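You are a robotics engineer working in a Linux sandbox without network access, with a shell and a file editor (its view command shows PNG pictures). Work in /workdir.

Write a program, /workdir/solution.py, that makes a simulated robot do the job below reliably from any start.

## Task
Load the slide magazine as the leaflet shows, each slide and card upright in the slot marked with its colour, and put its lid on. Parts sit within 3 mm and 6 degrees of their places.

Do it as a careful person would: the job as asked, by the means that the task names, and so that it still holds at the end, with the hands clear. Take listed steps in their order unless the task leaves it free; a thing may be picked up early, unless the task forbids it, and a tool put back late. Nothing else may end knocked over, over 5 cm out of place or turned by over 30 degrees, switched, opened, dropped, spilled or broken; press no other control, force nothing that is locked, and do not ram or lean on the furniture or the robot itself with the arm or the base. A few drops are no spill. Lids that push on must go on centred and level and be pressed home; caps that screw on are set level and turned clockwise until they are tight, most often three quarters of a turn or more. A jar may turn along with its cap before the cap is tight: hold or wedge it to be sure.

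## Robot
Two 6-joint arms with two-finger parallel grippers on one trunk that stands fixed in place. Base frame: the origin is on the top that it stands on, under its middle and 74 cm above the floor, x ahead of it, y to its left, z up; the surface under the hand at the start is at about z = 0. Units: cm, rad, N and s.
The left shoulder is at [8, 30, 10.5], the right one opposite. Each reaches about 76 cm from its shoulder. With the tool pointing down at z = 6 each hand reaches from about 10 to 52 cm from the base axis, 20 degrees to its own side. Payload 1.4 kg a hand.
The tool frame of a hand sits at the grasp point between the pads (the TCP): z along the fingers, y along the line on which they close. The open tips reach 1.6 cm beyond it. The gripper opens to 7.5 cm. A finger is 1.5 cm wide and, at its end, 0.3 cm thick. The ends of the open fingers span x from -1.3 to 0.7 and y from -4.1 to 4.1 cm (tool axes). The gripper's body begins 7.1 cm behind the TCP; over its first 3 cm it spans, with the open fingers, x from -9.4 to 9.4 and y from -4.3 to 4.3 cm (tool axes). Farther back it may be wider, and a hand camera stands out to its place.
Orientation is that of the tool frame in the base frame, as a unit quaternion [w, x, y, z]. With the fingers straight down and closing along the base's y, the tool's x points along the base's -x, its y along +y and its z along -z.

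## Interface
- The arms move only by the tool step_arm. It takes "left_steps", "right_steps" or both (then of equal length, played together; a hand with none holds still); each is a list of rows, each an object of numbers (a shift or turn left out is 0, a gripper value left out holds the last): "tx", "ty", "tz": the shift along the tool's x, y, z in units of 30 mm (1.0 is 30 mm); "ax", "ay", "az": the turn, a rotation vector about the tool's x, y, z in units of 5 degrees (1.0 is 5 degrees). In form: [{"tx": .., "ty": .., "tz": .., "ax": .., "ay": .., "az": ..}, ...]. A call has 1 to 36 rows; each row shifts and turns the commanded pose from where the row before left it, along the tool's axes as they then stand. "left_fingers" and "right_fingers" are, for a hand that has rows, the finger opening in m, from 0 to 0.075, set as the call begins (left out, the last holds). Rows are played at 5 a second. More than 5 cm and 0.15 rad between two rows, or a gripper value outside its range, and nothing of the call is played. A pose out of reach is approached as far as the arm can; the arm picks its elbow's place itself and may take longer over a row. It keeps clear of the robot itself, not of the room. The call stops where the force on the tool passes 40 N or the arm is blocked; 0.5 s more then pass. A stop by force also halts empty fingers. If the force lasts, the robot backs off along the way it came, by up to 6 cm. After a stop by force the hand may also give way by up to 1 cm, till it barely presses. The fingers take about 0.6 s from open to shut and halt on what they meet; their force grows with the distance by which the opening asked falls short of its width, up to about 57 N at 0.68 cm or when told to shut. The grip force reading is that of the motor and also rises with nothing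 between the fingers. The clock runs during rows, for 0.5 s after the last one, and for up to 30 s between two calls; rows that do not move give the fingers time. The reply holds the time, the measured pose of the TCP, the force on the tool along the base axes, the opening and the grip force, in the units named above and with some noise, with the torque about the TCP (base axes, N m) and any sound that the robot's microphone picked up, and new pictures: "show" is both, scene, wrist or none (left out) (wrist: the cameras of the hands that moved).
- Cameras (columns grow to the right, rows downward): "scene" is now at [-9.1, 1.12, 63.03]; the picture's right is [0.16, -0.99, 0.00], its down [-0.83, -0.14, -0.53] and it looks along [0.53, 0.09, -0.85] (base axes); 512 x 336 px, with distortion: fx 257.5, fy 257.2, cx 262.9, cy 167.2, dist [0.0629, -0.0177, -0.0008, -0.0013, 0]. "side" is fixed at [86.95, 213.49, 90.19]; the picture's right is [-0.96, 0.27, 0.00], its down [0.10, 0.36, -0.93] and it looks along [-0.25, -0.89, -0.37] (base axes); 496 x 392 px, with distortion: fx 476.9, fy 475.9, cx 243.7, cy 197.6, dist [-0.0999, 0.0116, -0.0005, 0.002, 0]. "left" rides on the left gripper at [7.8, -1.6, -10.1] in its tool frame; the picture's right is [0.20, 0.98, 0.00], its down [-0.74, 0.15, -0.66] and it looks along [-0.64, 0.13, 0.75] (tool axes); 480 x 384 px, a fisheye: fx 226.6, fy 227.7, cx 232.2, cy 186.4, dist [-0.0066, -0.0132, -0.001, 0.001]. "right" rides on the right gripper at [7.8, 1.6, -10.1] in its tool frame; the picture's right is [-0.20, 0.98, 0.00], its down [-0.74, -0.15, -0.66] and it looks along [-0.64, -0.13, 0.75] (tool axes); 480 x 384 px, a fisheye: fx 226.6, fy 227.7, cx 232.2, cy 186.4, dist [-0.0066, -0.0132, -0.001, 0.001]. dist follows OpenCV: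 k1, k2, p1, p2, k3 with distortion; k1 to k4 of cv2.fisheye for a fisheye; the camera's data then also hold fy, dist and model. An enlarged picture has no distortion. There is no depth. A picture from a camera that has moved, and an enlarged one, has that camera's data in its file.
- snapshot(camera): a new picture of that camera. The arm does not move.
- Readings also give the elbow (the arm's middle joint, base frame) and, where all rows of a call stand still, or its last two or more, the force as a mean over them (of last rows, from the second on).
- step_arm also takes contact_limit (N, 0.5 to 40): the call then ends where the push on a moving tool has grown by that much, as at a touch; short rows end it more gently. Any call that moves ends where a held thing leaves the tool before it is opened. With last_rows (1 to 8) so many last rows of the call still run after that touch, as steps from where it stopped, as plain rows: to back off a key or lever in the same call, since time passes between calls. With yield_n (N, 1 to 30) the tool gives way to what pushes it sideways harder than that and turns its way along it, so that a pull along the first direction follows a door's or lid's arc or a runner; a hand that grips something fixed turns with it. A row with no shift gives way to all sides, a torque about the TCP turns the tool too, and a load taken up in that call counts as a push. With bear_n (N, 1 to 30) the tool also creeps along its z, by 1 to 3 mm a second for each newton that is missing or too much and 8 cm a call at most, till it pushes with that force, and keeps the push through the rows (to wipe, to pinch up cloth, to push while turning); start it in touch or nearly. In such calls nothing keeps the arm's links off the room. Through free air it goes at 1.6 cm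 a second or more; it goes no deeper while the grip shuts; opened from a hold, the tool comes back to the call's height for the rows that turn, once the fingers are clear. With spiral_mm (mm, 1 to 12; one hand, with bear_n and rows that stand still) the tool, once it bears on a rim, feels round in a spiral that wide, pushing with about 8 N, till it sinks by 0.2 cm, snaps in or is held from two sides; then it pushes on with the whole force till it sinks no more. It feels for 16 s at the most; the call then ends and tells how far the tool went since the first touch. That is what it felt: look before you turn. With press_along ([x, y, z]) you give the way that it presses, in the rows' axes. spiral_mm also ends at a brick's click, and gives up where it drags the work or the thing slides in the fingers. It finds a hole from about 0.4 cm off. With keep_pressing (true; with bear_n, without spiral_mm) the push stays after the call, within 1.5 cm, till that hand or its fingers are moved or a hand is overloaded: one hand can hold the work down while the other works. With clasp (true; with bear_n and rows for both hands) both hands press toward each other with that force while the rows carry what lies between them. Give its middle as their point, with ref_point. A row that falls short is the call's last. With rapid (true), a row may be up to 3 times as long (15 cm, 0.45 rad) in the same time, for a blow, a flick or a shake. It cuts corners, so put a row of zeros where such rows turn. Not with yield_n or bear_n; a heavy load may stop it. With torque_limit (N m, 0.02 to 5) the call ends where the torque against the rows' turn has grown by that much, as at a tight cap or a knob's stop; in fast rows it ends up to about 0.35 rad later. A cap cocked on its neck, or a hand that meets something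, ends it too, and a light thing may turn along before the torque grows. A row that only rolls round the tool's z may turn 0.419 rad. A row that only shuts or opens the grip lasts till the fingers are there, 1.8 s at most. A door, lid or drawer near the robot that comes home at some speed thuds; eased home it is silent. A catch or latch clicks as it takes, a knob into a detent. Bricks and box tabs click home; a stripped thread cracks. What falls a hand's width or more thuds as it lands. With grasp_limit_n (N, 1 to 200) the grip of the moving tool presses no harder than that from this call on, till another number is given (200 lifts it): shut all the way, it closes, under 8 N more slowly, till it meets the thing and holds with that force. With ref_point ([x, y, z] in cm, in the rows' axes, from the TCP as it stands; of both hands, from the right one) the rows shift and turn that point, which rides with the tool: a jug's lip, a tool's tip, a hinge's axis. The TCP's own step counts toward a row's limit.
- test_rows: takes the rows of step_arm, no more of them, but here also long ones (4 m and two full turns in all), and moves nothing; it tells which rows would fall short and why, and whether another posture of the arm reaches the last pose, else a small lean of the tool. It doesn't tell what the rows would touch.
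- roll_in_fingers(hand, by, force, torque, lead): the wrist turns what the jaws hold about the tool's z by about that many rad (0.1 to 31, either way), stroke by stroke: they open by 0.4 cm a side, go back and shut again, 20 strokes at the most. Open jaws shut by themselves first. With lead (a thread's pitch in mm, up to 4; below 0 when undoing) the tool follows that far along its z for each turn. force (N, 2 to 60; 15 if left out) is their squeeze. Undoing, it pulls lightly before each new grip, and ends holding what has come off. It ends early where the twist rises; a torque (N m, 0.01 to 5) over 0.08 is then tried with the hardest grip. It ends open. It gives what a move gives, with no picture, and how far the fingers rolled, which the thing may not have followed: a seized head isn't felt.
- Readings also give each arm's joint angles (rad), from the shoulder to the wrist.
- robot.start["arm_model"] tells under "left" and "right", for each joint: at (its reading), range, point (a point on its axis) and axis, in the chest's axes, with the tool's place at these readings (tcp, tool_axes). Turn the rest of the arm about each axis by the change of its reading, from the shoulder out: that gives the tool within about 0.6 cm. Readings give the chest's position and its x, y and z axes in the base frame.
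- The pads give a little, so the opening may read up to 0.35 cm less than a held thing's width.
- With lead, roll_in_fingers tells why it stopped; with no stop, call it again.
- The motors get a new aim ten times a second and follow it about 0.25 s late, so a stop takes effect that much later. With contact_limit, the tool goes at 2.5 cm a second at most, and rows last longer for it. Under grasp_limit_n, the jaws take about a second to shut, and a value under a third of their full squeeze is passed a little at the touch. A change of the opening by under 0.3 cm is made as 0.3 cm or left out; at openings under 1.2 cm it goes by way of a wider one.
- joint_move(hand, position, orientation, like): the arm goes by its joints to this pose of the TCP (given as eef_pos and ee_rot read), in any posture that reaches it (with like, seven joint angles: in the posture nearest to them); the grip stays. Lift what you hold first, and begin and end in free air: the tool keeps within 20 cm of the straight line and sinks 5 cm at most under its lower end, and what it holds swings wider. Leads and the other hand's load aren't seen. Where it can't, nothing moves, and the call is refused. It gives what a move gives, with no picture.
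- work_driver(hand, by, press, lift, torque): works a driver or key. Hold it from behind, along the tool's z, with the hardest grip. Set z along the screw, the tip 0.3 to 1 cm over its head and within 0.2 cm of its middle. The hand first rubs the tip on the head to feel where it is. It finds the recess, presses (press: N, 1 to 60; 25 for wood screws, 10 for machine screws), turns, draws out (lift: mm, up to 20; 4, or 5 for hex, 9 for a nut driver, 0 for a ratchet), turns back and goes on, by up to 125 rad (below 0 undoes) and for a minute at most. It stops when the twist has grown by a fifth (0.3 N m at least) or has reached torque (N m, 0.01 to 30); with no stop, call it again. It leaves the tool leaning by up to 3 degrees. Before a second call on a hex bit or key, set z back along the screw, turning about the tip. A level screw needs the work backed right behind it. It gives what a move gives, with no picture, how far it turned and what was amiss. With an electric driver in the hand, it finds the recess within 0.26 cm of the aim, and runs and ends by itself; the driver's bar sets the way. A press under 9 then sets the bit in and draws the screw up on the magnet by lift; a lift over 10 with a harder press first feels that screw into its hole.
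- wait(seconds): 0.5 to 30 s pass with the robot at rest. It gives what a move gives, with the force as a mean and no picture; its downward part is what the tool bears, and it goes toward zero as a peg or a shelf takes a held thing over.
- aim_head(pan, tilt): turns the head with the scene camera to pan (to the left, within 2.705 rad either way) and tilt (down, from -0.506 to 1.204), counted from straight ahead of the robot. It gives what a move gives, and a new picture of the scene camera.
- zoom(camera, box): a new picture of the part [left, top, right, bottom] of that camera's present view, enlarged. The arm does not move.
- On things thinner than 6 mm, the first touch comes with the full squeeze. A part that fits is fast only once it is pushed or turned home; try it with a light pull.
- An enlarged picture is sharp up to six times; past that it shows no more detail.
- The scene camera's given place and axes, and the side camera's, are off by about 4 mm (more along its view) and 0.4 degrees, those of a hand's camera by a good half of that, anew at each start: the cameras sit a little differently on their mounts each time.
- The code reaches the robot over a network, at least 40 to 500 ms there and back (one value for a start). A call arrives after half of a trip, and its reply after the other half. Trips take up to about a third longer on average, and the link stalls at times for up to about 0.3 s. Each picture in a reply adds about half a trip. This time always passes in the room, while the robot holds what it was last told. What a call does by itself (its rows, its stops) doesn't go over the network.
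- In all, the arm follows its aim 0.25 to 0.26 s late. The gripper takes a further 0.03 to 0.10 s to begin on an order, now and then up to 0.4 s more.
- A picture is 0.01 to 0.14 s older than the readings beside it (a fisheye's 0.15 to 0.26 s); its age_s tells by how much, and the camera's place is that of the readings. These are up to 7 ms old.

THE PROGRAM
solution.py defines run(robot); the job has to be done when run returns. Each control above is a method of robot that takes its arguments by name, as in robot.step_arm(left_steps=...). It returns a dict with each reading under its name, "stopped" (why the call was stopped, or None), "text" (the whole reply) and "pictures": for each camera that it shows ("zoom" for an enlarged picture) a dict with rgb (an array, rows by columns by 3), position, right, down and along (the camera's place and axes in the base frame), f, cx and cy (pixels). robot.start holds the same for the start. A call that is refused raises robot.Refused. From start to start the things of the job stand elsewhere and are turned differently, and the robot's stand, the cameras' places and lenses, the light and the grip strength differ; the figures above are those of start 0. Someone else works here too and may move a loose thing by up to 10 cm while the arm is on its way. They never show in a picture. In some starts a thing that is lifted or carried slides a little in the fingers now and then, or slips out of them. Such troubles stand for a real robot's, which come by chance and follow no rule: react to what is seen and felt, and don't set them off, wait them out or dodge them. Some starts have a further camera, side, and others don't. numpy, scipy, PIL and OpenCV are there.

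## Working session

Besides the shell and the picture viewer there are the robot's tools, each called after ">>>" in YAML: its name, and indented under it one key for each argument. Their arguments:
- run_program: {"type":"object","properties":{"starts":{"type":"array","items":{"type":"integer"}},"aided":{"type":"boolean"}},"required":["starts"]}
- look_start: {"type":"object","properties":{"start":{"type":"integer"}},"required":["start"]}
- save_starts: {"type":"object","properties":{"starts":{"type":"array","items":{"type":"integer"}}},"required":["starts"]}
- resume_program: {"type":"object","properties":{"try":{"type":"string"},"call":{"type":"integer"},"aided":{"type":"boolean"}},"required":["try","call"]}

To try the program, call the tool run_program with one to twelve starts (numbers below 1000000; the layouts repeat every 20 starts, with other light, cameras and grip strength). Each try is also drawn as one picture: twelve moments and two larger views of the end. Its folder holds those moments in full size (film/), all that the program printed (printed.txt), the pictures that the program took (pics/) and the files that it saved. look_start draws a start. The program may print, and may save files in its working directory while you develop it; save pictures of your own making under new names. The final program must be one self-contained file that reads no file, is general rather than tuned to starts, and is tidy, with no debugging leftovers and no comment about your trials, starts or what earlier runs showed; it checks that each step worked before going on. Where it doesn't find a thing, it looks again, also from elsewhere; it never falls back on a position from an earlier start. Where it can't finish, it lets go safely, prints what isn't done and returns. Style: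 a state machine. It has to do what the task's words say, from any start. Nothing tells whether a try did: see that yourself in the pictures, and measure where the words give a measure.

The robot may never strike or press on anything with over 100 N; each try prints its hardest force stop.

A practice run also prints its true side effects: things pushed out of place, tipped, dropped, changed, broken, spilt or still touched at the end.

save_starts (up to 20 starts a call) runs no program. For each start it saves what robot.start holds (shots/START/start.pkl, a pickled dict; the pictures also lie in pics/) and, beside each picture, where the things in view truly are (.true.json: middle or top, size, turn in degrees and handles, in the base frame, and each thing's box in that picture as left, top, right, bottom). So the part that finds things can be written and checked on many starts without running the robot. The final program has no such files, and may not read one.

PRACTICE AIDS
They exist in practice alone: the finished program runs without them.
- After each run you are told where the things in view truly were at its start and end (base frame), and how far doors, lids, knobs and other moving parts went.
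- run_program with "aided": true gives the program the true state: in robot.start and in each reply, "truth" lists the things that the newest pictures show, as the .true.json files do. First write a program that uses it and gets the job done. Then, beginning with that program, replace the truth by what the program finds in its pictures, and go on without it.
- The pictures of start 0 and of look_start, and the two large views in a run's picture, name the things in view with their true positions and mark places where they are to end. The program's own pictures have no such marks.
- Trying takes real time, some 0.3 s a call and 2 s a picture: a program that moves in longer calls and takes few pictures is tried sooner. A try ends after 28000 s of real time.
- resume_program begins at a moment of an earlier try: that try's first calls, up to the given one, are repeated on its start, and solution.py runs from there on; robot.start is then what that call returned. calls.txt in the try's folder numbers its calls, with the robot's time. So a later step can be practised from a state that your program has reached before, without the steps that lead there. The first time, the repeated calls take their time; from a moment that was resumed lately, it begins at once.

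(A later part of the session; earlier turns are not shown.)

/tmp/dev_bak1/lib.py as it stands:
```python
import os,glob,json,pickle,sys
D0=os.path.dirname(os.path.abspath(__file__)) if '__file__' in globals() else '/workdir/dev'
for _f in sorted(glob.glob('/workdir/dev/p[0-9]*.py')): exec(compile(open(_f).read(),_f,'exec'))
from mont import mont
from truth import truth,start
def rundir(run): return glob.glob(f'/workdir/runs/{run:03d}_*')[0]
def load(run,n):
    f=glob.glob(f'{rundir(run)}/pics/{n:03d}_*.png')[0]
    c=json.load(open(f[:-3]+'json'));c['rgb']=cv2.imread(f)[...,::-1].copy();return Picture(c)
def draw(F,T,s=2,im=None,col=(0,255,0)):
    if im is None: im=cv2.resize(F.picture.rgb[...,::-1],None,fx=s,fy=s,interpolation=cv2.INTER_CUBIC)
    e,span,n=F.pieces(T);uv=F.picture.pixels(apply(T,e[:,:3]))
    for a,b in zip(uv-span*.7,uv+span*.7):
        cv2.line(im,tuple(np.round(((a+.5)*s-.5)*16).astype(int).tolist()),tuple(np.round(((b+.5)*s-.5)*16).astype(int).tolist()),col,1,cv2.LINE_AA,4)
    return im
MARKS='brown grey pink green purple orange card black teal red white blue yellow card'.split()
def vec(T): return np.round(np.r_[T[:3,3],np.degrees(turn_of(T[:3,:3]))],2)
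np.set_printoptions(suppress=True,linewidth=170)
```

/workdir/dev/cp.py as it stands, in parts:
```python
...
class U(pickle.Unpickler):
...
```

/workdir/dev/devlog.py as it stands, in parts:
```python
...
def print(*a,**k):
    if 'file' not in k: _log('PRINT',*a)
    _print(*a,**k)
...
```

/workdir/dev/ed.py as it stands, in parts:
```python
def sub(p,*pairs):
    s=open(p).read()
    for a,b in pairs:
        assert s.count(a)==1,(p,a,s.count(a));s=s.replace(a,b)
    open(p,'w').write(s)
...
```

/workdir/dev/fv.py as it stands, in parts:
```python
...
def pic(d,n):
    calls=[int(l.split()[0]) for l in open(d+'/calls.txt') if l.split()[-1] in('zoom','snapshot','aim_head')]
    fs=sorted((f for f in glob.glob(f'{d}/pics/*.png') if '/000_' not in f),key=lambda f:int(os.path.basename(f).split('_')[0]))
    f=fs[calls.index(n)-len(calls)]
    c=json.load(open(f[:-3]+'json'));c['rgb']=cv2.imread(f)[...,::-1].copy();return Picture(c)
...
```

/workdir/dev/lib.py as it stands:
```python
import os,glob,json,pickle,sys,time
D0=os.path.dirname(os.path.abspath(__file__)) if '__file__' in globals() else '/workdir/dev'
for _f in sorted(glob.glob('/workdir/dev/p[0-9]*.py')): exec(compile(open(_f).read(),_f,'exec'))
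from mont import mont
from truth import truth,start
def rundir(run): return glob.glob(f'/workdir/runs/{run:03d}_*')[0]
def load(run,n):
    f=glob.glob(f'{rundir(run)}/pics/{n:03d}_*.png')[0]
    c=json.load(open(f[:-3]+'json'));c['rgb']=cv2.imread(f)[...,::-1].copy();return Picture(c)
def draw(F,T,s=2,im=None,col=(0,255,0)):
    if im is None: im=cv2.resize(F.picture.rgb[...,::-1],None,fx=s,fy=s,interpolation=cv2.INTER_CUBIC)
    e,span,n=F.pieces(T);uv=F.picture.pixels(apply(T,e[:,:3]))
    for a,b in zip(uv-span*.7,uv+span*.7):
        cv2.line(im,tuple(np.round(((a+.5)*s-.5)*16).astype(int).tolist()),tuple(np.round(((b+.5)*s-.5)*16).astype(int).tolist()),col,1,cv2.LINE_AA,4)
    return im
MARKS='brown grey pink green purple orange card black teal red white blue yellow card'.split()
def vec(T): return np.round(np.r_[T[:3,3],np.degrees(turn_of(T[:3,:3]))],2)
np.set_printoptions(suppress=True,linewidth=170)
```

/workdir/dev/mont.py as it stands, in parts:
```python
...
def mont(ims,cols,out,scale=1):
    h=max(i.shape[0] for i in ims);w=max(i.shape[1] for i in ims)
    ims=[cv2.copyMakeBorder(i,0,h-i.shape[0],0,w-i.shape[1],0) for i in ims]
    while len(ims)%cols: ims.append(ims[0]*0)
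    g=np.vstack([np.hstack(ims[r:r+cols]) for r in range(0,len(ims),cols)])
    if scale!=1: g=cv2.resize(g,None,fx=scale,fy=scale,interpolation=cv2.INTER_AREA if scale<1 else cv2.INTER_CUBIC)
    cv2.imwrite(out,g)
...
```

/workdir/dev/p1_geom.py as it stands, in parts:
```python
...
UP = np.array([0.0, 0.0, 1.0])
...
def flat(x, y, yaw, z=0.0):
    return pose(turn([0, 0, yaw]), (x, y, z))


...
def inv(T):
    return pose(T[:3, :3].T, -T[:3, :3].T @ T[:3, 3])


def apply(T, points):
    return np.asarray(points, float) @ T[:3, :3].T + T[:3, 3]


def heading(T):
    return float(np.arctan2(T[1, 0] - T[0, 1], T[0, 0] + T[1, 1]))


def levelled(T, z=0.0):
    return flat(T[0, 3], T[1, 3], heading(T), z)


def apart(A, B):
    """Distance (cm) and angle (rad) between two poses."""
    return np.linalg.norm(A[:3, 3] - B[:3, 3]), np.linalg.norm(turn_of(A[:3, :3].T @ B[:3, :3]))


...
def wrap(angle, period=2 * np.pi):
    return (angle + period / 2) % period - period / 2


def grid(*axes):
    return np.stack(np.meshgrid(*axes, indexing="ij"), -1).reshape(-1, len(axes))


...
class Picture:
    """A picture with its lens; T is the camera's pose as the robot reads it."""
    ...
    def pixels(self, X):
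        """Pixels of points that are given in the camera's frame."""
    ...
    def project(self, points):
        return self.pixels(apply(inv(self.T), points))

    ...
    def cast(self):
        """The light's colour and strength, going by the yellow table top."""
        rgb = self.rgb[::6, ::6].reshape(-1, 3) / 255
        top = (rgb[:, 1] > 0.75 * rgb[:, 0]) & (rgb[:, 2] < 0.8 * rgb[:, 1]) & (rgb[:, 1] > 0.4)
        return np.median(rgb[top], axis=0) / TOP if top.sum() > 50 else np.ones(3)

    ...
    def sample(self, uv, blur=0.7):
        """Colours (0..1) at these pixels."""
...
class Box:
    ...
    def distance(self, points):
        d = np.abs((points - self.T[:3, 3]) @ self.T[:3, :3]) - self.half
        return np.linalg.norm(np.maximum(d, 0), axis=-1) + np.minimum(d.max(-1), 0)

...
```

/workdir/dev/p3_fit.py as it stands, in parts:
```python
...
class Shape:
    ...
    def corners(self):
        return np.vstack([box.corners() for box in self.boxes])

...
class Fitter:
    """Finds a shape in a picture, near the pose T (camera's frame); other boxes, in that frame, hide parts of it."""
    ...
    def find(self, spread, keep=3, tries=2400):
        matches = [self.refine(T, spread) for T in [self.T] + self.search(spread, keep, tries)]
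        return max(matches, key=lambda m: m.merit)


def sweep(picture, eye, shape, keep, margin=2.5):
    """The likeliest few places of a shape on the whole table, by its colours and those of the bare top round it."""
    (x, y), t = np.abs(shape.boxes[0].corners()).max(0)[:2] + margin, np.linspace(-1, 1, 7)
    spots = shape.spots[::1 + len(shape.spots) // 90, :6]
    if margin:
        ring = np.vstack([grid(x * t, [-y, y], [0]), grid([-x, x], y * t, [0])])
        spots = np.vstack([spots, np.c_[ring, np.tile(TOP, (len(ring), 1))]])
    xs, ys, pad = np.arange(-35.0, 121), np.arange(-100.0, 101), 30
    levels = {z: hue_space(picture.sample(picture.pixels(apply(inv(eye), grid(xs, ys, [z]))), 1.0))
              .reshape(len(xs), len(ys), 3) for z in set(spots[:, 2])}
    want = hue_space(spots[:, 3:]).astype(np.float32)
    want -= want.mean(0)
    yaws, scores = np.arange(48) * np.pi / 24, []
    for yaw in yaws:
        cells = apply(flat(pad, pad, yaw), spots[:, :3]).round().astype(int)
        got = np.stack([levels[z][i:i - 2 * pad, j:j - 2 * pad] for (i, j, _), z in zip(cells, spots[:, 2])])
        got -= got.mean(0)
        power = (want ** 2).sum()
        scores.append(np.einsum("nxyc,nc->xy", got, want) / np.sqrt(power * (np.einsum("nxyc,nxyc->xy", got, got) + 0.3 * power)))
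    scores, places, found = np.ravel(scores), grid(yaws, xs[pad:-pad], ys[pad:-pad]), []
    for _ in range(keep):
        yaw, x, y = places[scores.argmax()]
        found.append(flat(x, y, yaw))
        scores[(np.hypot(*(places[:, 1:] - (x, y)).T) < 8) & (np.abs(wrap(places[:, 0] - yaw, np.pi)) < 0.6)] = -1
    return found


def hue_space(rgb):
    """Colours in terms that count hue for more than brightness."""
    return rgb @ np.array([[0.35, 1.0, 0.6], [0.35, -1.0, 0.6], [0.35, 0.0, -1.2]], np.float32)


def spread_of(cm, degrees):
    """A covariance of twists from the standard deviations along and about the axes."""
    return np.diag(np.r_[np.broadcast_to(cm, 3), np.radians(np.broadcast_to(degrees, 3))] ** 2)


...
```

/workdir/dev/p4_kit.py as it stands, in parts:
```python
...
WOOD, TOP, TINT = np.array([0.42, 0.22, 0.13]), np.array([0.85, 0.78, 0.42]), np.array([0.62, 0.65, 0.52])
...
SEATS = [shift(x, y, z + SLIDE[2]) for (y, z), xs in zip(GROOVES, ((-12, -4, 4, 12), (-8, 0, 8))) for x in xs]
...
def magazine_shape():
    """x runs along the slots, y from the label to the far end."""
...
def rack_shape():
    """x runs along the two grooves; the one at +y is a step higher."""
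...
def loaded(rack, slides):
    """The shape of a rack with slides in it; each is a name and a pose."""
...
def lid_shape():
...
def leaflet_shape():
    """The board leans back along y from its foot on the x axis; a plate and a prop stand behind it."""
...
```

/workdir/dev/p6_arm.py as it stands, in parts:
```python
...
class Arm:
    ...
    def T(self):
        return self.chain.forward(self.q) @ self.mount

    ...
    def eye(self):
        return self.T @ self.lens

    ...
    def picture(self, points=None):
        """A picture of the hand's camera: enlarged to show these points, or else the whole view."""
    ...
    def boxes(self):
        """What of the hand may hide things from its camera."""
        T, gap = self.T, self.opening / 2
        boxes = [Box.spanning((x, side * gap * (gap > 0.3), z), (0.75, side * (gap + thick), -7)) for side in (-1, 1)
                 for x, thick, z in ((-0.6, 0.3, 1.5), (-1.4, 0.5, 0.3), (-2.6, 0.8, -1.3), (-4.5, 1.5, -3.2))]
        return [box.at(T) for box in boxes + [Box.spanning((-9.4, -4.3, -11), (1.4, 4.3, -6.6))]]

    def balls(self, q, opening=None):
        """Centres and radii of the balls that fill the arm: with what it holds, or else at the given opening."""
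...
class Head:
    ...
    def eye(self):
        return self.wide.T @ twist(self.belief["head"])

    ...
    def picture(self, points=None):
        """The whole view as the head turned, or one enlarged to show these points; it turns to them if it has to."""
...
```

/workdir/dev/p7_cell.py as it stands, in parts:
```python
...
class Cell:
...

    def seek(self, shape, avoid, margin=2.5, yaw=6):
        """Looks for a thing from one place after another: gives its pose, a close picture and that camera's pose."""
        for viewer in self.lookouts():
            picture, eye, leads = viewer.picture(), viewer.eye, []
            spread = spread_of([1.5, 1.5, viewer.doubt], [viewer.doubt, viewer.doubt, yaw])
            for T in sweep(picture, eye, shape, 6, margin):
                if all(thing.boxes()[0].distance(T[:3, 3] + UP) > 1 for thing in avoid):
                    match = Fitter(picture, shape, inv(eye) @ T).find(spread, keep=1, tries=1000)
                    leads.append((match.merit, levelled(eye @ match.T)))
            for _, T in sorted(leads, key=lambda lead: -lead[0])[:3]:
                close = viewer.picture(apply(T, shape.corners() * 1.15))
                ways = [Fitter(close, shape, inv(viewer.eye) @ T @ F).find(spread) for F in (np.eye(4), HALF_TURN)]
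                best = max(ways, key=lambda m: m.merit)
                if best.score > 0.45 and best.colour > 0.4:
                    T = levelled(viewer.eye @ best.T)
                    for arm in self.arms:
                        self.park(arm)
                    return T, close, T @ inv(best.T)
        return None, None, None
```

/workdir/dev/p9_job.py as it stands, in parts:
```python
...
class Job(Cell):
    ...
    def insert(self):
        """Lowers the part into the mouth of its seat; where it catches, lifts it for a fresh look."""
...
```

View /workdir/v/a.png

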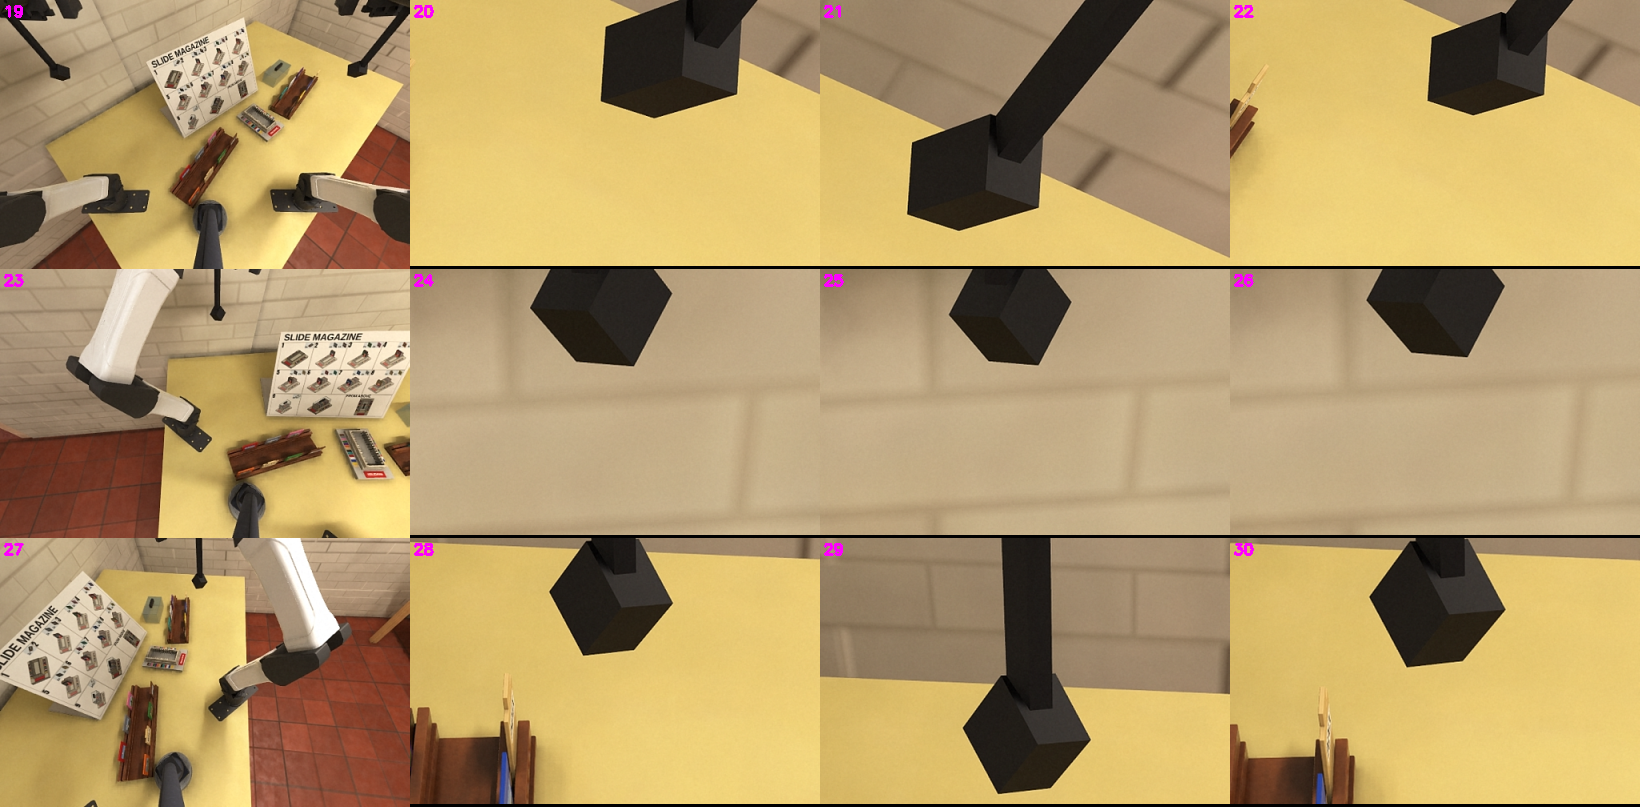

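```bash
cd /workdir/dev; cat /workdir/runs/023_start207/printed.txt | head -20 | cut -c1-600; ls /workdir/runs/023_start207; grep TRUTH /workdir/runs/023_start207/log.txt | cut -c1-600; sed -n 1,40p reach.py | cut -c1-220; cat cp.py
```

```text
Trouble: the lid isn't in sight
Trouble: the lid isn't in sight
Trouble: the grey slide doesn't go in
The magazine is loaded and its lid is on.
calls.txt
cp
film
film.png
fits
log.txt
pics
printed.txt
solution.py
[626 1014s] TRUTH [{'name': 'slide magazine', 'centre': [37.3, -20.7, 1.9], 'size': [10.8, 16.5, 3.8], 'yaw': -49.0, 'tilt': 0, 'foot_top_z': [0.0, 3.8]}, {'name': 'index card', 'centre': [34.0, -23.7, 4.6], 'size': [5.0, 0.3, 5.9], 'yaw': -49.0, 'tilt': 0, 'foot_top_z': [1.6, 7.5]}, {'name': 'yellow slide', 'centre': [34.6, -23.1, 4.1], 'size': [5.0, 0.3, 5.0], 'yaw': -48.0, 'tilt': 0, 'foot_top_z': [1.6, 6.6]}, {'name': 'blue slide', 'centre': [35.2, -22.6, 4.1], 'size': [5.0, 0.3, 5.0], 'yaw': -49.0, 'tilt': 0, 'foot_top_z': [1.6, 6.6]}, {'name': 'white slide', 'centre': [35.8, -22.1, 4.1],
from lib import *
from truth import *
RORDER='brown grey pink green purple orange cardA black teal red white blue yellow cardB'.split()
SEAT=dict(brown=('A',12,0),green=('A',4,0),cardA=('A',-4,0),orange=('A',-12,0),pink=('A',8,1),grey=('A',0,1),red=('A',-8,1),black=('B',-12,0),yellow=('B',-4,0),blue=('B',4,0),cardB=('B',12,0),teal=('B',-8,1),white=('B',0
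def layout(s):
    T={t['name']:t for t in truth(s)}
    P=lambda t,z=0:flat(*t['centre'][:2],np.radians(t['yaw']),z)
    racks=dict(A=P(T['grey slide'])@shift(0,-3.3),B=P(T['white slide'])@shift(0,-3.3))
    sl={n:racks[r]@shift(x,3.3 if b else -3.3,4.5 if b else 3.3) for n,(r,x,b) in SEAT.items()}
    return racks,sl,P(T['slide magazine']),P(T['magazine lid'])
def grasp(th,gx,depth=1.0):
    R=turn([0,th,0])@np.diag([1.,-1,-1])
    return pose(R,np.array([gx,0,2.5-depth])-R@[0,0,TIP])
def clear(C,q,op,boxes):
    c,r=C.balls(q,C.hand_balls(op))
    d=c[...,2]-r
    d[...,:2]=9
    for b in boxes: d=np.minimum(d,b.distance(c)-r)
    return d.min(-1)
def rng(a,ok):
    return f'{a[ok].min():.0f}..{a[ok].max():.0f}' if ok.any() else '-'
if __name__=='__main__':
  ths=np.arange(-40,91,2.5)
  for s in range(19):
    st=start(s);racks,sl,mag,lid=layout(s)
    Cs={h:Chain(st,h) for h in('left','right')}
    fixed=[Box.spanning([-15,-4.6,0],[15,4.6,2]).at(r) for r in racks.values()]+[Box.spanning([-15,2.3,0],[15,4.3,3.2]).at(r) for r in racks.values()]
    fixed+=[Box.spanning([-3.4,-5.6,0],[3.4,7.2,3.8]).at(mag),Box.spanning([-3.3,-6.4,0],[3.3,6.4,6.5]).at(lid),Box.spanning([-4.5,-4.5,0],[4.5,4.5,6]),Box(pose(turn([0,-.2,0]),(-6,0,30)),[2.5,2.5,31])]
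    out=[]
    for k,n in enumerate(ORDER):
        boxes=fixed+[Box(sl[m],[2.5,.15,2.5]) for m in ORDER[k+1:]]
        txt=[];direct=[]
        for h,C in Cs.items():
            pick=np.zeros(len(ths),bool);place=pick.copy()
            G=np.array([grasp(np.radians(t),np.clip(t/30,0,1.5)) for t in ths])
            for F in (np.eye(4),HALF_TURN):
                for tgt,acc in ((sl[n],pick),(mag@shift(0,6-.8*k,5.2),place)):
                    ok=np.ones(len(ths),bool)
                    for dz in (0,3):
                        q,room=C.inverse(shift(0,0,dz)@tgt@F@G)
"""load a checkpoint"""
from lib import *
class U(pickle.Unpickler):
    def persistent_load(s,k): return None if k=='robot' else globals()[k]
def cp(run,start,n): return U(open(f'/workdir/runs/{run:03d}_start{start}/cp/{n}.pkl','rb')).load()
```

```bash
cd /workdir/dev; cat > sv.py <<'E'
"""offline survey cases: first head view of each recorded run"""
from fv import *
from cp import U
def cases(runs=(21,22,23)):
    for r in runs:
        for d in sorted(glob.glob(f'/workdir/runs/{r:03d}_start*')):
            n=min(int(os.path.basename(f)[:-4]) for f in glob.glob(d+'/cp/*.pkl'))
            try: job=U(open(f'{d}/cp/{n}.pkl','rb')).load()
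            except Exception as e: print(d,e);continue
            heads=[int(l.split()[0]) for l in open(d+'/calls.txt') if l.split()[-1]=='aim_head' and int(l.split()[0])<min(n,30)]
            ps=[]
            for h in heads:
                p=pic(d,h)
                if not any(apart(p.T,o.T)[1]<.05 for o in ps): ps.append(p)
            yield d,job,ps
def rank(places,T,sym=np.pi):
    for i,P in enumerate(places):
        if np.linalg.norm(P[:2,3]-T[:2,3])<4 and abs(wrap(heading(P)-heading(T),sym))<.6: return i
    return -1
if __name__=='__main__':
    for d,job,ps in cases():
        racks=[t for t in job.things if t.name=='rack'];full=loaded(rack_shape(),[("slide",s) for s in SEATS]);out=[]
        for p in ps:
            L=sweep(p,p.T,lid_shape(),20);M=sweep(p,p.T,magazine_shape(),10);R=sweep(p,p.T,full,10);F=sweep(p,p.T,leaflet_shape(),10,0)
            out.append(dict(lid=rank(L,job.lid.T),mag=rank(M,job.magazine.T),racks=[rank(R,r.T) for r in racks],leaf=rank(F,job.leaflet.T)))
        print(d.split('/')[-1],out,flush=True)
E
time python3 sv.py
```

```text
021_start13 [{'lid': 1, 'mag': 0, 'racks': [0, 1], 'leaf': 0}]
021_start17 [{'lid': 4, 'mag': 0, 'racks': [1, 0], 'leaf': 0}, {'lid': 3, 'mag': 0, 'racks': [1, 0], 'leaf': 0}]
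021_start2 [{'lid': 0, 'mag': 0, 'racks': [1, 0], 'leaf': 0}]
021_start4 [{'lid': 1, 'mag': 0, 'racks': [0, 1], 'leaf': 0}]
021_start9 [{'lid': 0, 'mag': 0, 'racks': [1, 0], 'leaf': 0}, {'lid': 0, 'mag': 0, 'racks': [1, 0], 'leaf': 0}]
022_start0 [{'lid': 0, 'mag': 0, 'racks': [0, 1], 'leaf': 0}, {'lid': 0, 'mag': 0, 'racks': [0, -1], 'leaf': 0}]
022_start1 [{'lid': 0, 'mag': 0, 'racks': [0, 1], 'leaf': 0}, {'lid': 0, 'mag': 0, 'racks': [0, 7], 'leaf': 0}]
022_start13 [{'lid': 1, 'mag': 0, 'racks': [1, 0], 'leaf': 0}]
022_start3 [{'lid': 0, 'mag': 0, 'racks': [0, 1], 'leaf': 0}, {'lid': 0, 'mag': 0, 'racks': [0, 1], 'leaf': 0}]
022_start5 [{'lid': 10, 'mag': 0, 'racks': [0, 1], 'leaf': 0}, {'lid': -1, 'mag': 0, 'racks': [0, 2], 'leaf': 0}, {'lid': 6, 'mag': 0, 'racks': [0, 2], 'leaf': 0}]
022_start9 [{'lid': 0, 'mag': 0, 'racks': [1, 0], 'leaf': 0}, {'lid': 0, 'mag': 0, 'racks': [1, 0], 'leaf': 0}]
023_start106 [{'lid': 0, 'mag': 0, 'racks': [0, 1], 'leaf': 0}, {'lid': 0, 'mag': 0, 'racks': [0, 2], 'leaf': 0}]
023_start207 [{'lid': 16, 'mag': 0, 'racks': [0, 1], 'leaf': 0}, {'lid': 12, 'mag': 0, 'racks': [0, 1], 'leaf': 0}, {'lid': -1, 'mag': 0, 'racks': [0, 1], 'leaf': 0}, {'lid': 9, 'mag': 0, 'racks': [0, 1], 'leaf': 0}]
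023_start25 [{'lid': 5, 'mag': 0, 'racks': [0, 2], 'leaf': 0}]
023_start310 [{'lid': 0, 'mag': 0, 'racks': [1, 0], 'leaf': 0}, {'lid': 0, 'mag': 0, 'racks': [1, 0], 'leaf': 0}]
023_start411 [{'lid': 0, 'mag': 0, 'racks': [0, 1], 'leaf': 0}, {'lid': 0, 'mag': 0, 'racks': [2, 0], 'leaf': 0}]
023_start512 [{'lid': 4, 'mag': 0, 'racks': [0, 1], 'leaf': 0}, {'lid': 0, 'mag': 0, 'racks': [2, 0], 'leaf': 0}]
023_start614 [{'lid': 2, 'mag': 0, 'racks': [1, 0], 'leaf': 0}, {'lid': 0, 'mag': 0, 'racks': [0, 1], 'leaf': 0}]
023_start715 [{'lid': 5, 'mag': 0, 'racks': [0, 1], 'leaf': 0}, {'lid': 3, 'mag': 0, 'racks': [1, 0], 'leaf': 0}]
023_start816 [{'lid': 2, 'mag': 0, 'racks': [1, 0], 'leaf': 0}, {'lid': 3, 'mag': 0, 'racks': [0, 7], 'leaf': 0}]
023_start918 [{'lid': 7, 'mag': 0, 'racks': [0, 1], 'leaf': 0}, {'lid': 1, 'mag': 0, 'racks': [0, 8], 'leaf': 0}, {'lid': 4, 'mag': 0, 'racks': [0, 1], 'leaf': 0}]
real	2m4.412s
user	2m3.117s
sys	0m1.098s
```

```bash
cd /workdir/dev; cat > /tmp/t1.py <<'E'
import sys;sys.path.insert(0,'/workdir/dev')
from sv import *
C=[];ims=[]
for d,job,ps in cases():
    racks=[t for t in job.things if t.name=='rack']
    C.append(dict(d=d,lid=job.lid.T,mag=job.magazine.T,racks=[r.T for r in racks],leaf=job.leaflet.T,ps=[dict(rgb=p.rgb,right=p.T[:3,0],down=p.T[:3,1],along=p.T[:3,2],position=p.T[:3,3],f=p.f[0],fy=p.f[1],cx=p.c[0],cy=p.c[1],model=p.model,dist=p.k) for p in ps]))
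    p=ps[0];u,v=p.project(apply(job.lid.T,[0,0,3])).round().astype(int)
    im=cv2.copyMakeBorder(p.rgb[...,::-1],50,50,50,50,0)[v+10:v+90,u+10:u+90]
    ims.append(cv2.putText(cv2.resize(im,None,fx=2.8,fy=2.8,interpolation=cv2.INTER_CUBIC),d.split('start')[-1],(3,16),0,.5,(255,0,255),2))
    s=lid_shape().spots;got=p.sample(p.project(apply(job.lid.T,s[:,:3])),.7)/p.cast()
    print(d.split('/')[-1],np.median(got[:20],0).round(2),np.median(got[20:],0).round(2),p.cast().round(2))
pickle.dump(C,open('/tmp/cases.pkl','wb'));mont(ims,7,'/workdir/v/a.png')
E
python3 /tmp/t1.py
```

```text
021_start13 [0.51 0.51 0.35] [0.29 0.3  0.22] [0.92 0.92 1.02]
021_start17 [0.52 0.52 0.35] [0.21 0.2  0.13] [0.91 0.85 0.96]
021_start2 [0.55 0.56 0.37] [0.18 0.17 0.1 ] [0.96 0.95 1.07]
021_start4 [0.52 0.54 0.36] [0.2  0.2  0.14] [0.88 0.87 0.99]
021_start9 [0.7 0.7 0.4] [0.26 0.24 0.13] [0.95 0.95 1.2 ]
022_start0 [0.55 0.57 0.38] [0.21 0.21 0.15] [0.89 0.88 1.01]
022_start1 [0.59 0.59 0.4 ] [0.2  0.18 0.13] [0.92 0.89 1.02]
022_start13 [0.51 0.51 0.35] [0.3  0.3  0.21] [0.92 0.92 1.02]
022_start3 [0.58 0.6  0.38] [0.18 0.16 0.09] [1.01 0.92 1.06]
022_start5 [0.51 0.52 0.35] [0.2  0.2  0.14] [1.01 1.01 1.16]
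022_start9 [0.7 0.7 0.4] [0.26 0.24 0.13] [0.95 0.94 1.19]
023_start106 [0.6  0.6  0.39] [0.32 0.32 0.22] [1.01 1.   1.15]
023_start207 [0.62 0.63 0.36] [0.58 0.6  0.38] [0.87 0.81 1.  ]
023_start25 [0.57 0.58 0.41] [0.25 0.25 0.18] [0.95 0.93 1.03]
023_start310 [0.56 0.58 0.39] [0.19 0.18 0.12] [0.93 0.93 1.09]
023_start411 [0.6  0.61 0.4 ] [0.2  0.19 0.12] [0.98 0.92 1.06]
023_start512 [0.55 0.56 0.39] [0.17 0.17 0.13] [0.84 0.88 1.02]
023_start614 [0.56 0.58 0.39] [0.22 0.21 0.14] [1.01 0.97 1.12]
023_start715 [0.56 0.56 0.36] [0.2  0.19 0.12] [0.89 0.86 0.99]
023_start816 [0.58 0.58 0.39] [0.25 0.26 0.18] [0.86 0.84 0.94]
023_start918 [1.   1.07 0.85] [0.22 0.23 0.17] [0.84 0.84 0.98]
```

View /workdir/v/a.png

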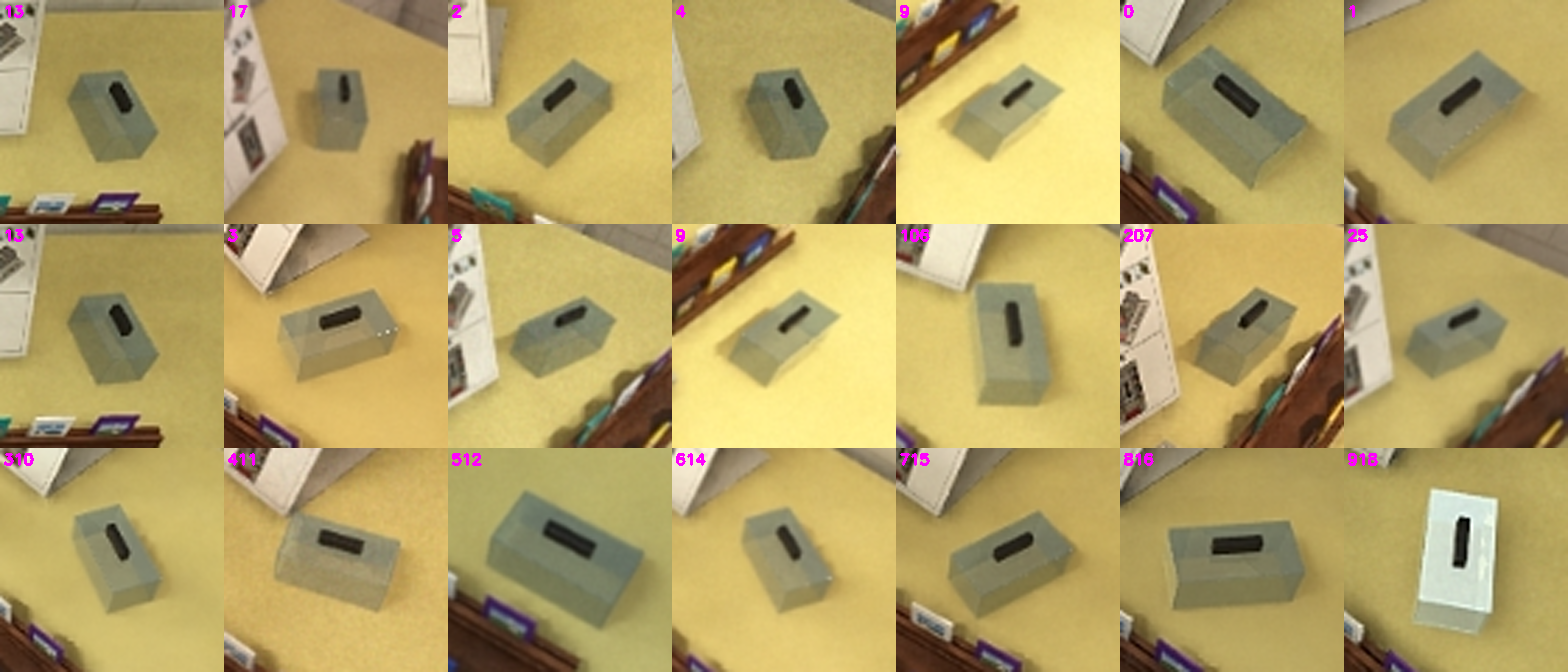

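```bash
cd /workdir/dev; cat > /tmp/t2.py <<'E'
import sys;sys.path.insert(0,'/workdir/dev')
from sv import *
C=pickle.load(open('/tmp/cases.pkl','rb'))
def sweep2(picture, eye, shape, keep, margin=2.5, half=0, mode=0, reg=.3):
    (x, y, z), t = np.abs(shape.boxes[0].corners()).max(0) + [margin,margin,0], np.linspace(-1, 1, 7)
    spots = shape.spots[::1 + len(shape.spots) // 90, :6]
    if margin:
        ring = np.vstack([grid(x * t, [-y, y], [z*half]), grid([-x, x], y * t, [z*half])])
        spots = np.vstack([spots, np.c_[ring, np.tile(TOP, (len(ring), 1))]])
    xs, ys, pad = np.arange(-35.0, 121), np.arange(-100.0, 101), 30
    cast=picture.cast().astype(np.float32) if mode>=2 else np.float32(1)
    levels = {z: hue_space(picture.sample(picture.pixels(apply(inv(eye), grid(xs, ys, [z]))), 1.0)/cast)
              .reshape(len(xs), len(ys), 3) for z in set(spots[:, 2])}
    want = hue_space(spots[:, 3:]).astype(np.float32);wm=want.mean(0)
    want -= want.mean(0)
    yaws, scores = np.arange(24) * np.pi / 24, []
    for yaw in yaws:
        cells = apply(flat(pad, pad, yaw), spots[:, :3]).round().astype(int)
        got = np.stack([levels[z][i:i - 2 * pad, j:j - 2 * pad] for (i, j, _), z in zip(cells, spots[:, 2])])
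        gm=got.mean(0);got -= gm
        power = (want ** 2).sum();a=np.einsum("nxyc,nc->xy", got, want);b=np.einsum("nxyc,nxyc->xy", got, got)
        if mode==0: s=a/np.sqrt(power*(b+reg*power))
        elif mode==1: s=2*a/(b+power)
        elif mode==2: s=2*a/(b+power+reg*len(want)*((gm-wm)**2).sum(-1))
        scores.append(s)
    scores, places, found = np.ravel(scores), grid(yaws, xs[pad:-pad], ys[pad:-pad]), []
    for _ in range(keep):
        yaw, x, y = places[scores.argmax()]
        found.append((scores.max(),flat(x, y, yaw)))
        scores[(np.hypot(*(places[:, 1:] - (x, y)).T) < 8) & (np.abs(wrap(places[:, 0] - yaw, np.pi)) < 0.6)] = -1
    return found
if __name__=='__main__':
  for kw in [dict(),dict(margin=4,half=.5),dict(margin=4,half=.5,mode=1),dict(margin=4,half=.5,mode=2,reg=1),dict(margin=3,half=.5,mode=2,reg=1),dict(margin=2.5,half=0,mode=2,reg=1),dict(margin=3,half=.5,mode=2,reg=3)]:
    out=[];gap=[]
    for c in C:
        p=Picture(c['ps'][0]);L=sweep2(p,p.T,lid_shape(),12,**kw);r=rank([T for s,T in L],c['lid']);out.append(r)
        other=max([s for s,T in L if np.linalg.norm(T[:2,3]-c['lid'][:2,3])>8],default=0);gap.append(round(float(L[r][0]-other),2))
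    print(kw,out,gap,flush=True)
E
python3 /tmp/t2.py
```

```text
{} [1, 4, 0, 1, 0, 0, 0, 1, 0, 10, 0, 0, -1, 5, 0, 0, 4, 2, 5, 2, 7] [-0.0, -0.03, 0.04, -0.01, 0.01, 0.01, 0.04, -0.0, 0.01, -0.06, 0.0, 0.06, -0.09, -0.06, 0.02, 0.02, -0.04, -0.01, -0.04, -0.02, -0.09]
{'margin': 4, 'half': 0.5} [0, 0, 0, 0, 0, 0, 0, 0, 0, 0, 0, 0, 1, 0, 0, 0, 0, 0, 1, 0, 6] [0.1, 0.05, 0.16, 0.07, 0.12, 0.1, 0.09, 0.1, 0.11, 0.04, 0.11, 0.12, -0.06, 0.05, 0.06, 0.09, 0.05, 0.09, -0.02, 0.05, -0.1]
{'margin': 4, 'half': 0.5, 'mode': 1} [0, 0, 0, 0, 0, 0, 0, 0, 0, 0, 0, 0, 1, 0, 0, 0, 0, 0, 1, 0, 6] [0.14, 0.09, 0.22, 0.08, 0.13, 0.13, 0.12, 0.14, 0.13, 0.04, 0.12, 0.15, -0.06, 0.09, 0.08, 0.1, 0.06, 0.1, -0.01, 0.07, -0.15]
{'margin': 4, 'half': 0.5, 'mode': 2, 'reg': 1} [0, 0, 0, 0, 1, 0, 0, 0, 0, 0, 1, 0, 1, 0, 0, 0, 0, 0, 1, 0, -1] [0.07, 0.12, 0.2, 0.07, -0.01, 0.14, 0.12, 0.07, 0.13, 0.07, -0.02, 0.15, -0.02, 0.11, 0.08, 0.11, 0.06, 0.11, -0.02, 0.08, -0.19]
{'margin': 3, 'half': 0.5, 'mode': 2, 'reg': 1} [0, 0, 0, 0, 0, 0, 0, 0, 0, 0, 1, 0, 1, 0, 0, 0, 0, 0, 0, 0, 4] [0.08, 0.07, 0.22, 0.09, 0.01, 0.16, 0.17, 0.09, 0.18, 0.07, -0.0, 0.17, -0.01, 0.1, 0.09, 0.17, 0.17, 0.16, 0.1, 0.16, -0.12]
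{'margin': 2.5, 'half': 0, 'mode': 2, 'reg': 1} [9, 0, 0, 0, 5, 0, 0, 8, 0, 6, 5, 0, 3, 0, 0, 0, 0, 0, 1, 0, -1] [-0.11, 0.04, 0.09, 0.01, -0.06, 0.07, 0.15, -0.09, 0.06, -0.04, -0.07, 0.11, -0.08, 0.01, 0.08, 0.06, 0.04, 0.05, -0.01, 0.08, -0.11]
{'margin': 3, 'half': 0.5, 'mode': 2, 'reg': 3} [0, 0, 0, 0, -1, 0, 0, 0, 0, 0, -1, 0, 1, 0, 0, 0, 0, 0, 0, 0, -1] [0.0, 0.04, 0.19, 0.04, -0.11, 0.14, 0.13, 0.01, 0.12, 0.06, -0.11, 0.18, -0.0, 0.11, 0.07, 0.16, 0.18, 0.16, 0.09, 0.15, -0.14]
```

```bash
cd /workdir/dev; cp -r /workdir/dev /tmp/dev_bak3; cat ed.py; python3 - <<'E'
from ed import *
sub('p3_fit.py',
('''def sweep(picture, eye, shape, keep, margin=2.5):
    """The likeliest few places of a shape on the whole table, by its colours and those of the bare top round it."""
    (x, y), t = np.abs(shape.boxes[0].corners()).max(0)[:2] + margin, np.linspace(-1, 1, 7)
''','''def sweep(picture, eye, shape, vacant, keep, margin):
    """The likeliest few vacant places of a shape on the whole table, by its colours and those of the bare top round it."""
    (x, y, z), t = np.abs(shape.boxes[0].corners()).max(0) + [margin, margin, 0], np.linspace(-1, 1, 7)
'''),
('grid(x * t, [-y, y], [0]), grid([-x, x], y * t, [0])','grid(x * t, [-y, y], [z / 2]), grid([-x, x], y * t, [z / 2])'),
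('''        power = (want ** 2).sum()
        scores.append(np.einsum("nxyc,nc->xy", got, want) / np.sqrt(power * (np.einsum("nxyc,nxyc->xy", got, got) + 0.3 * power)))
    scores, places, found = np.ravel(scores), grid(yaws, xs[pad:-pad], ys[pad:-pad]), []
''','''        scores.append(np.einsum("nxyc,nc->xy", got, want) / (np.einsum("nxyc,nxyc->xy", got, got) + (want ** 2).sum()))
    xs, ys = xs[pad:-pad], ys[pad:-pad]
    scores = np.ravel(np.reshape(scores, (len(yaws), -1)) * vacant(grid(xs, ys, [2.0])))
    places, found = grid(yaws, xs, ys), []
'''))
sub('p7_cell.py',
('''    def seek(self, shape, avoid, margin=2.5, yaw=6):''','''    def vacant(self, viewer, points, things):
        """Whether these points lie outside the things and aren't hidden by an arm."""
        free = np.all([np.ones(len(points))] + [thing.boxes()[0].distance(points) > 2 for thing in things], axis=0)
        rays = points - viewer.eye[:3, 3]
        rays /= np.linalg.norm(rays, axis=1, keepdims=True)
        for arm in self.arms:
            for centre, radius in zip(*arm.balls(arm.q)) if arm is not viewer else ():
                toward = centre - viewer.eye[:3, 3]
                free &= (np.linalg.norm(np.cross(rays, toward), axis=1) > radius) | (rays @ toward < 0)
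        return free

    def seek(self, shape, avoid, margin=3.3, yaw=6):'''),
('''            for T in sweep(picture, eye, shape, 6, margin):
                if all(thing.boxes()[0].distance(T[:3, 3] + UP) > 1 for thing in avoid):
                    match = Fitter(picture, shape, inv(eye) @ T).find(spread, keep=1, tries=1000)
                    leads.append((match.merit, levelled(eye @ match.T)))
''','''            for T in sweep(picture, eye, shape, lambda points: self.vacant(viewer, points, avoid), 6, margin):
                match = Fitter(picture, shape, inv(eye) @ T).find(spread, keep=1, tries=1000)
                leads.append((match.merit, levelled(eye @ match.T)))
'''))
E
cat > /tmp/t3.py <<'E'
import sys;sys.path.insert(0,'/workdir/dev')
from sv import *
full=loaded(rack_shape(),[("slide",s) for s in SEATS])
for d,job,ps in cases():
    racks=[t for t in job.things if t.name=='rack'];out=[]
    for p in ps[:3]:
        job.head.wide=p;o={}
        for name,shape,T,avoid,margin,yaw in (('leaf',leaflet_shape(),job.leaflet.T,[],0,6),('mag',magazine_shape(),job.magazine.T,[job.leaflet],3.3,6),('r0',full,racks[0].T,[job.leaflet,job.magazine],3.3,6),('r1',full,racks[1].T,[job.leaflet,job.magazine,racks[0]],3.3,6),('lid',lid_shape(),job.lid.T,[job.leaflet,job.magazine]+racks,3.3,25)):
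            L=sweep(p,p.T,shape,lambda x:job.vacant(job.head,x,avoid),6,margin);o[name]=rank(L,T)
            if name=='lid':
                ms=[Fitter(p,shape,inv(p.T)@X).find(spread_of([1.5,1.5,.4],[.4,.4,yaw]),1,1000) for X in L];ms.sort(key=lambda m:-m.merit)
                o['lidfit']=rank([levelled(p.T@m.T) for m in ms],T)
        out.append(list(o.values()))
    print(d.split('/')[-1],out,flush=True)
E
time python3 /tmp/t3.py
```

```text
def sub(p,*pairs):
    s=open(p).read()
    for a,b in pairs:
        assert s.count(a)==1,(p,a,s.count(a));s=s.replace(a,b)
    open(p,'w').write(s)
def cut(p,a,b,new):
    s=open(p).read();i=s.index(a);j=s.index(b,i) if b else len(s);open(p,'w').write(s[:i]+new+s[j:])
021_start13 [[0, 0, 1, 0, 0, 0]]
021_start17 [[0, 0, 1, 0, 0, 0], [0, 0, 1, 0, 0, 0]]
021_start2 [[0, 0, 1, 0, 0, 0]]
021_start4 [[0, 0, 0, 0, 0, 0]]
021_start9 [[0, 0, 1, 0, 0, 0], [0, 0, 1, 0, 0, 0]]
022_start0 [[0, 0, 0, 0, 0, 0], [0, 0, 0, 3, 0, 0]]
022_start1 [[0, 0, 0, 0, 0, 0], [0, 0, 0, 3, 0, 0]]
022_start13 [[0, 0, 0, 0, 0, 0]]
022_start3 [[0, 0, 0, 0, 0, 0], [0, 0, 0, 0, 0, 0]]
022_start5 [[0, 0, 0, 0, 0, 0], [0, 0, 0, 0, -1, -1], [0, 0, 0, 1, 0, 0]]
022_start9 [[0, 0, 1, 0, 0, 0], [0, 0, 1, 0, 0, 0]]
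023_start106 [[0, 0, 0, 0, 0, 0], [0, 0, 0, 0, 0, 0]]
023_start207 [[0, 0, 0, 0, 0, 0], [0, 0, 0, 0, 0, 0], [0, 0, 0, 0, -1, -1]]
023_start25 [[0, 0, 0, 0, 0, 0]]
023_start310 [[0, 0, 1, 0, 0, 0], [0, 0, 1, 0, 0, 0]]
023_start411 [[0, 0, 0, 0, 0, 0], [0, 0, 2, 0, 0, 0]]
023_start512 [[0, 0, 1, 0, 0, 0], [0, 0, 3, 0, 0, 0]]
023_start614 [[0, 0, 0, 0, 0, 0], [0, 0, 0, 0, 0, 0]]
023_start715 [[0, 0, 0, 0, 0, 0], [0, 0, 1, 0, 0, 0]]
023_start816 [[0, 0, 1, 0, 0, 0], [0, 0, 0, 4, 0, 0]]
023_start918 [[0, 0, 0, 0, 0, 0], [0, 0, 0, -1, 0, 0], [0, 0, 0, 0, 0, 0]]
real	2m32.548s
user	2m31.298s
sys	0m1.392s
```

```bash
cd /workdir/dev; grep -n -E "#(22[0-9]|23[0-9]|24[0-2]) |PRINT|GRASP|APPROACH" /workdir/runs/023_start310/log.txt | awk -F'[][ ]' '{split($2,a," "); if ($2>=255 && $2<=300) print}' | cut -c1-190; python3 fv.py 23:310 3 1.1 224 225 225r 239 383 54
```

```text
390:[257 488s] PRINT Trouble: the fingers missed the red slide
394:[261 497s]   #227   magazine s=0.85 c=0.93 n=156 d=[0.31 0.03 0.74 0.19 0.14 0.31] sd=[0.7  0.79 0.73] x2=2
395:[261 497s]   #228 W magazine s=0.85 c=0.93 n=156 d=[0.3  0.03 0.74 0.09 0.29 0.4 ] sd=[1.39 1.44 0.73] x2=1
396:[262 497s]   #229   rack     s=0.79 c=0.88 n=227 d=[ 0.18  0.57  0.12  0.14 -0.6   1.65] sd=[0.23 0.17 0.18] x2=47
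397:[262 497s]   #230 W rack     s=0.82 c=0.89 n=227 d=[-0.08  0.74 -0.12 -0.05 -0.34  1.96] sd=[1.22 1.21 0.18] x2=2
398:[263 497s]   #231   rack     s=0.77 c=0.88 n=236 d=[-0.05  0.17  0.   -0.11 -0.07  0.09] sd=[0.17 0.17 0.14] x2=1
399:[263 497s]   #232 W rack     s=0.77 c=0.88 n=236 d=[-0.06  0.18 -0.02 -0.1  -0.06  0.08] sd=[1.21 1.21 0.14] x2=0
400:[264 497s]   #233   lid      s=0.82 c=0.98 n=134 d=[-0.42  0.22  0.06 -0.06 -0.12  0.  ] sd=[1.2  1.24 0.11] x2=1
401:[264 497s]   #234 W lid      s=0.82 c=0.98 n=134 d=[-0.42  0.22  0.06 -0.05 -0.12 -0.  ] sd=[1.7  1.72 0.11] x2=0
403:[264 497s] APPROACH left red op=5.59 grip=[ -0.    -1.42   2.64 -87.26  87.26  55.59] cost=5.10 q=[-0.29  0.9   1.07  0.22  0.84 -0.45]
405:[266 508s]   #235   rack     s=0.81 c=0.54 n=73 d=[-0.06  0.06  0.03 -0.   -0.03 -0.44] sd=[0.18 0.17 0.09] x2=1
406:[266 508s]   #236 W rack     s=0.81 c=0.53 n=73 d=[-0.06  0.05  0.03 -0.03 -0.04 -0.48] sd=[1.21 1.21 0.1 ] x2=0
407:[266 508s]   #237   red      s=0.96 c=0.84 n=20 d=[-0.    0.01 -0.   -0.13  0.   -0.02] sd=[0.05 0.07 0.05] x2=0
408:[267 512s] GRASP left red op=6.99
409:[268 512s]   #238   rack     s=0.77 c=0.41 n=42 d=[-0.04 -0.04 -0.04 -0.09 -0.02  0.04] sd=[0.11 0.1  0.06] x2=1
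410:[268 512s]   #239 W rack     s=0.63 c=0.63 n=39 d=[ 0.05 -0.88 -0.11 -0.11 -0.19 -1.44] sd=[1.2  1.2  0.06] x2=4
411:[268 512s]   #240   red      s=0.96 c=0.85 n=11 d=[-0.01 -0.   -0.01 -0.03  0.03  0.01] sd=[0.05 0.07 0.04] x2=0
415:[273 522s]   #241   red      s=0.95 c=0.74 n=21 d=[-0.    0.13  0.11  0.38 -0.09 -0.05] sd=[0.03 0.1  0.1 ] x2=3
416:[273 522s]   #242 W red      s=0.96 c=0.74 n=21 d=[-0.    0.14  0.11  0.58 -0.09 -0.04] sd=[0.03 0.41 0.37] x2=0
455:[298 567s] PRINT Trouble: the magazine isn't where it was
```

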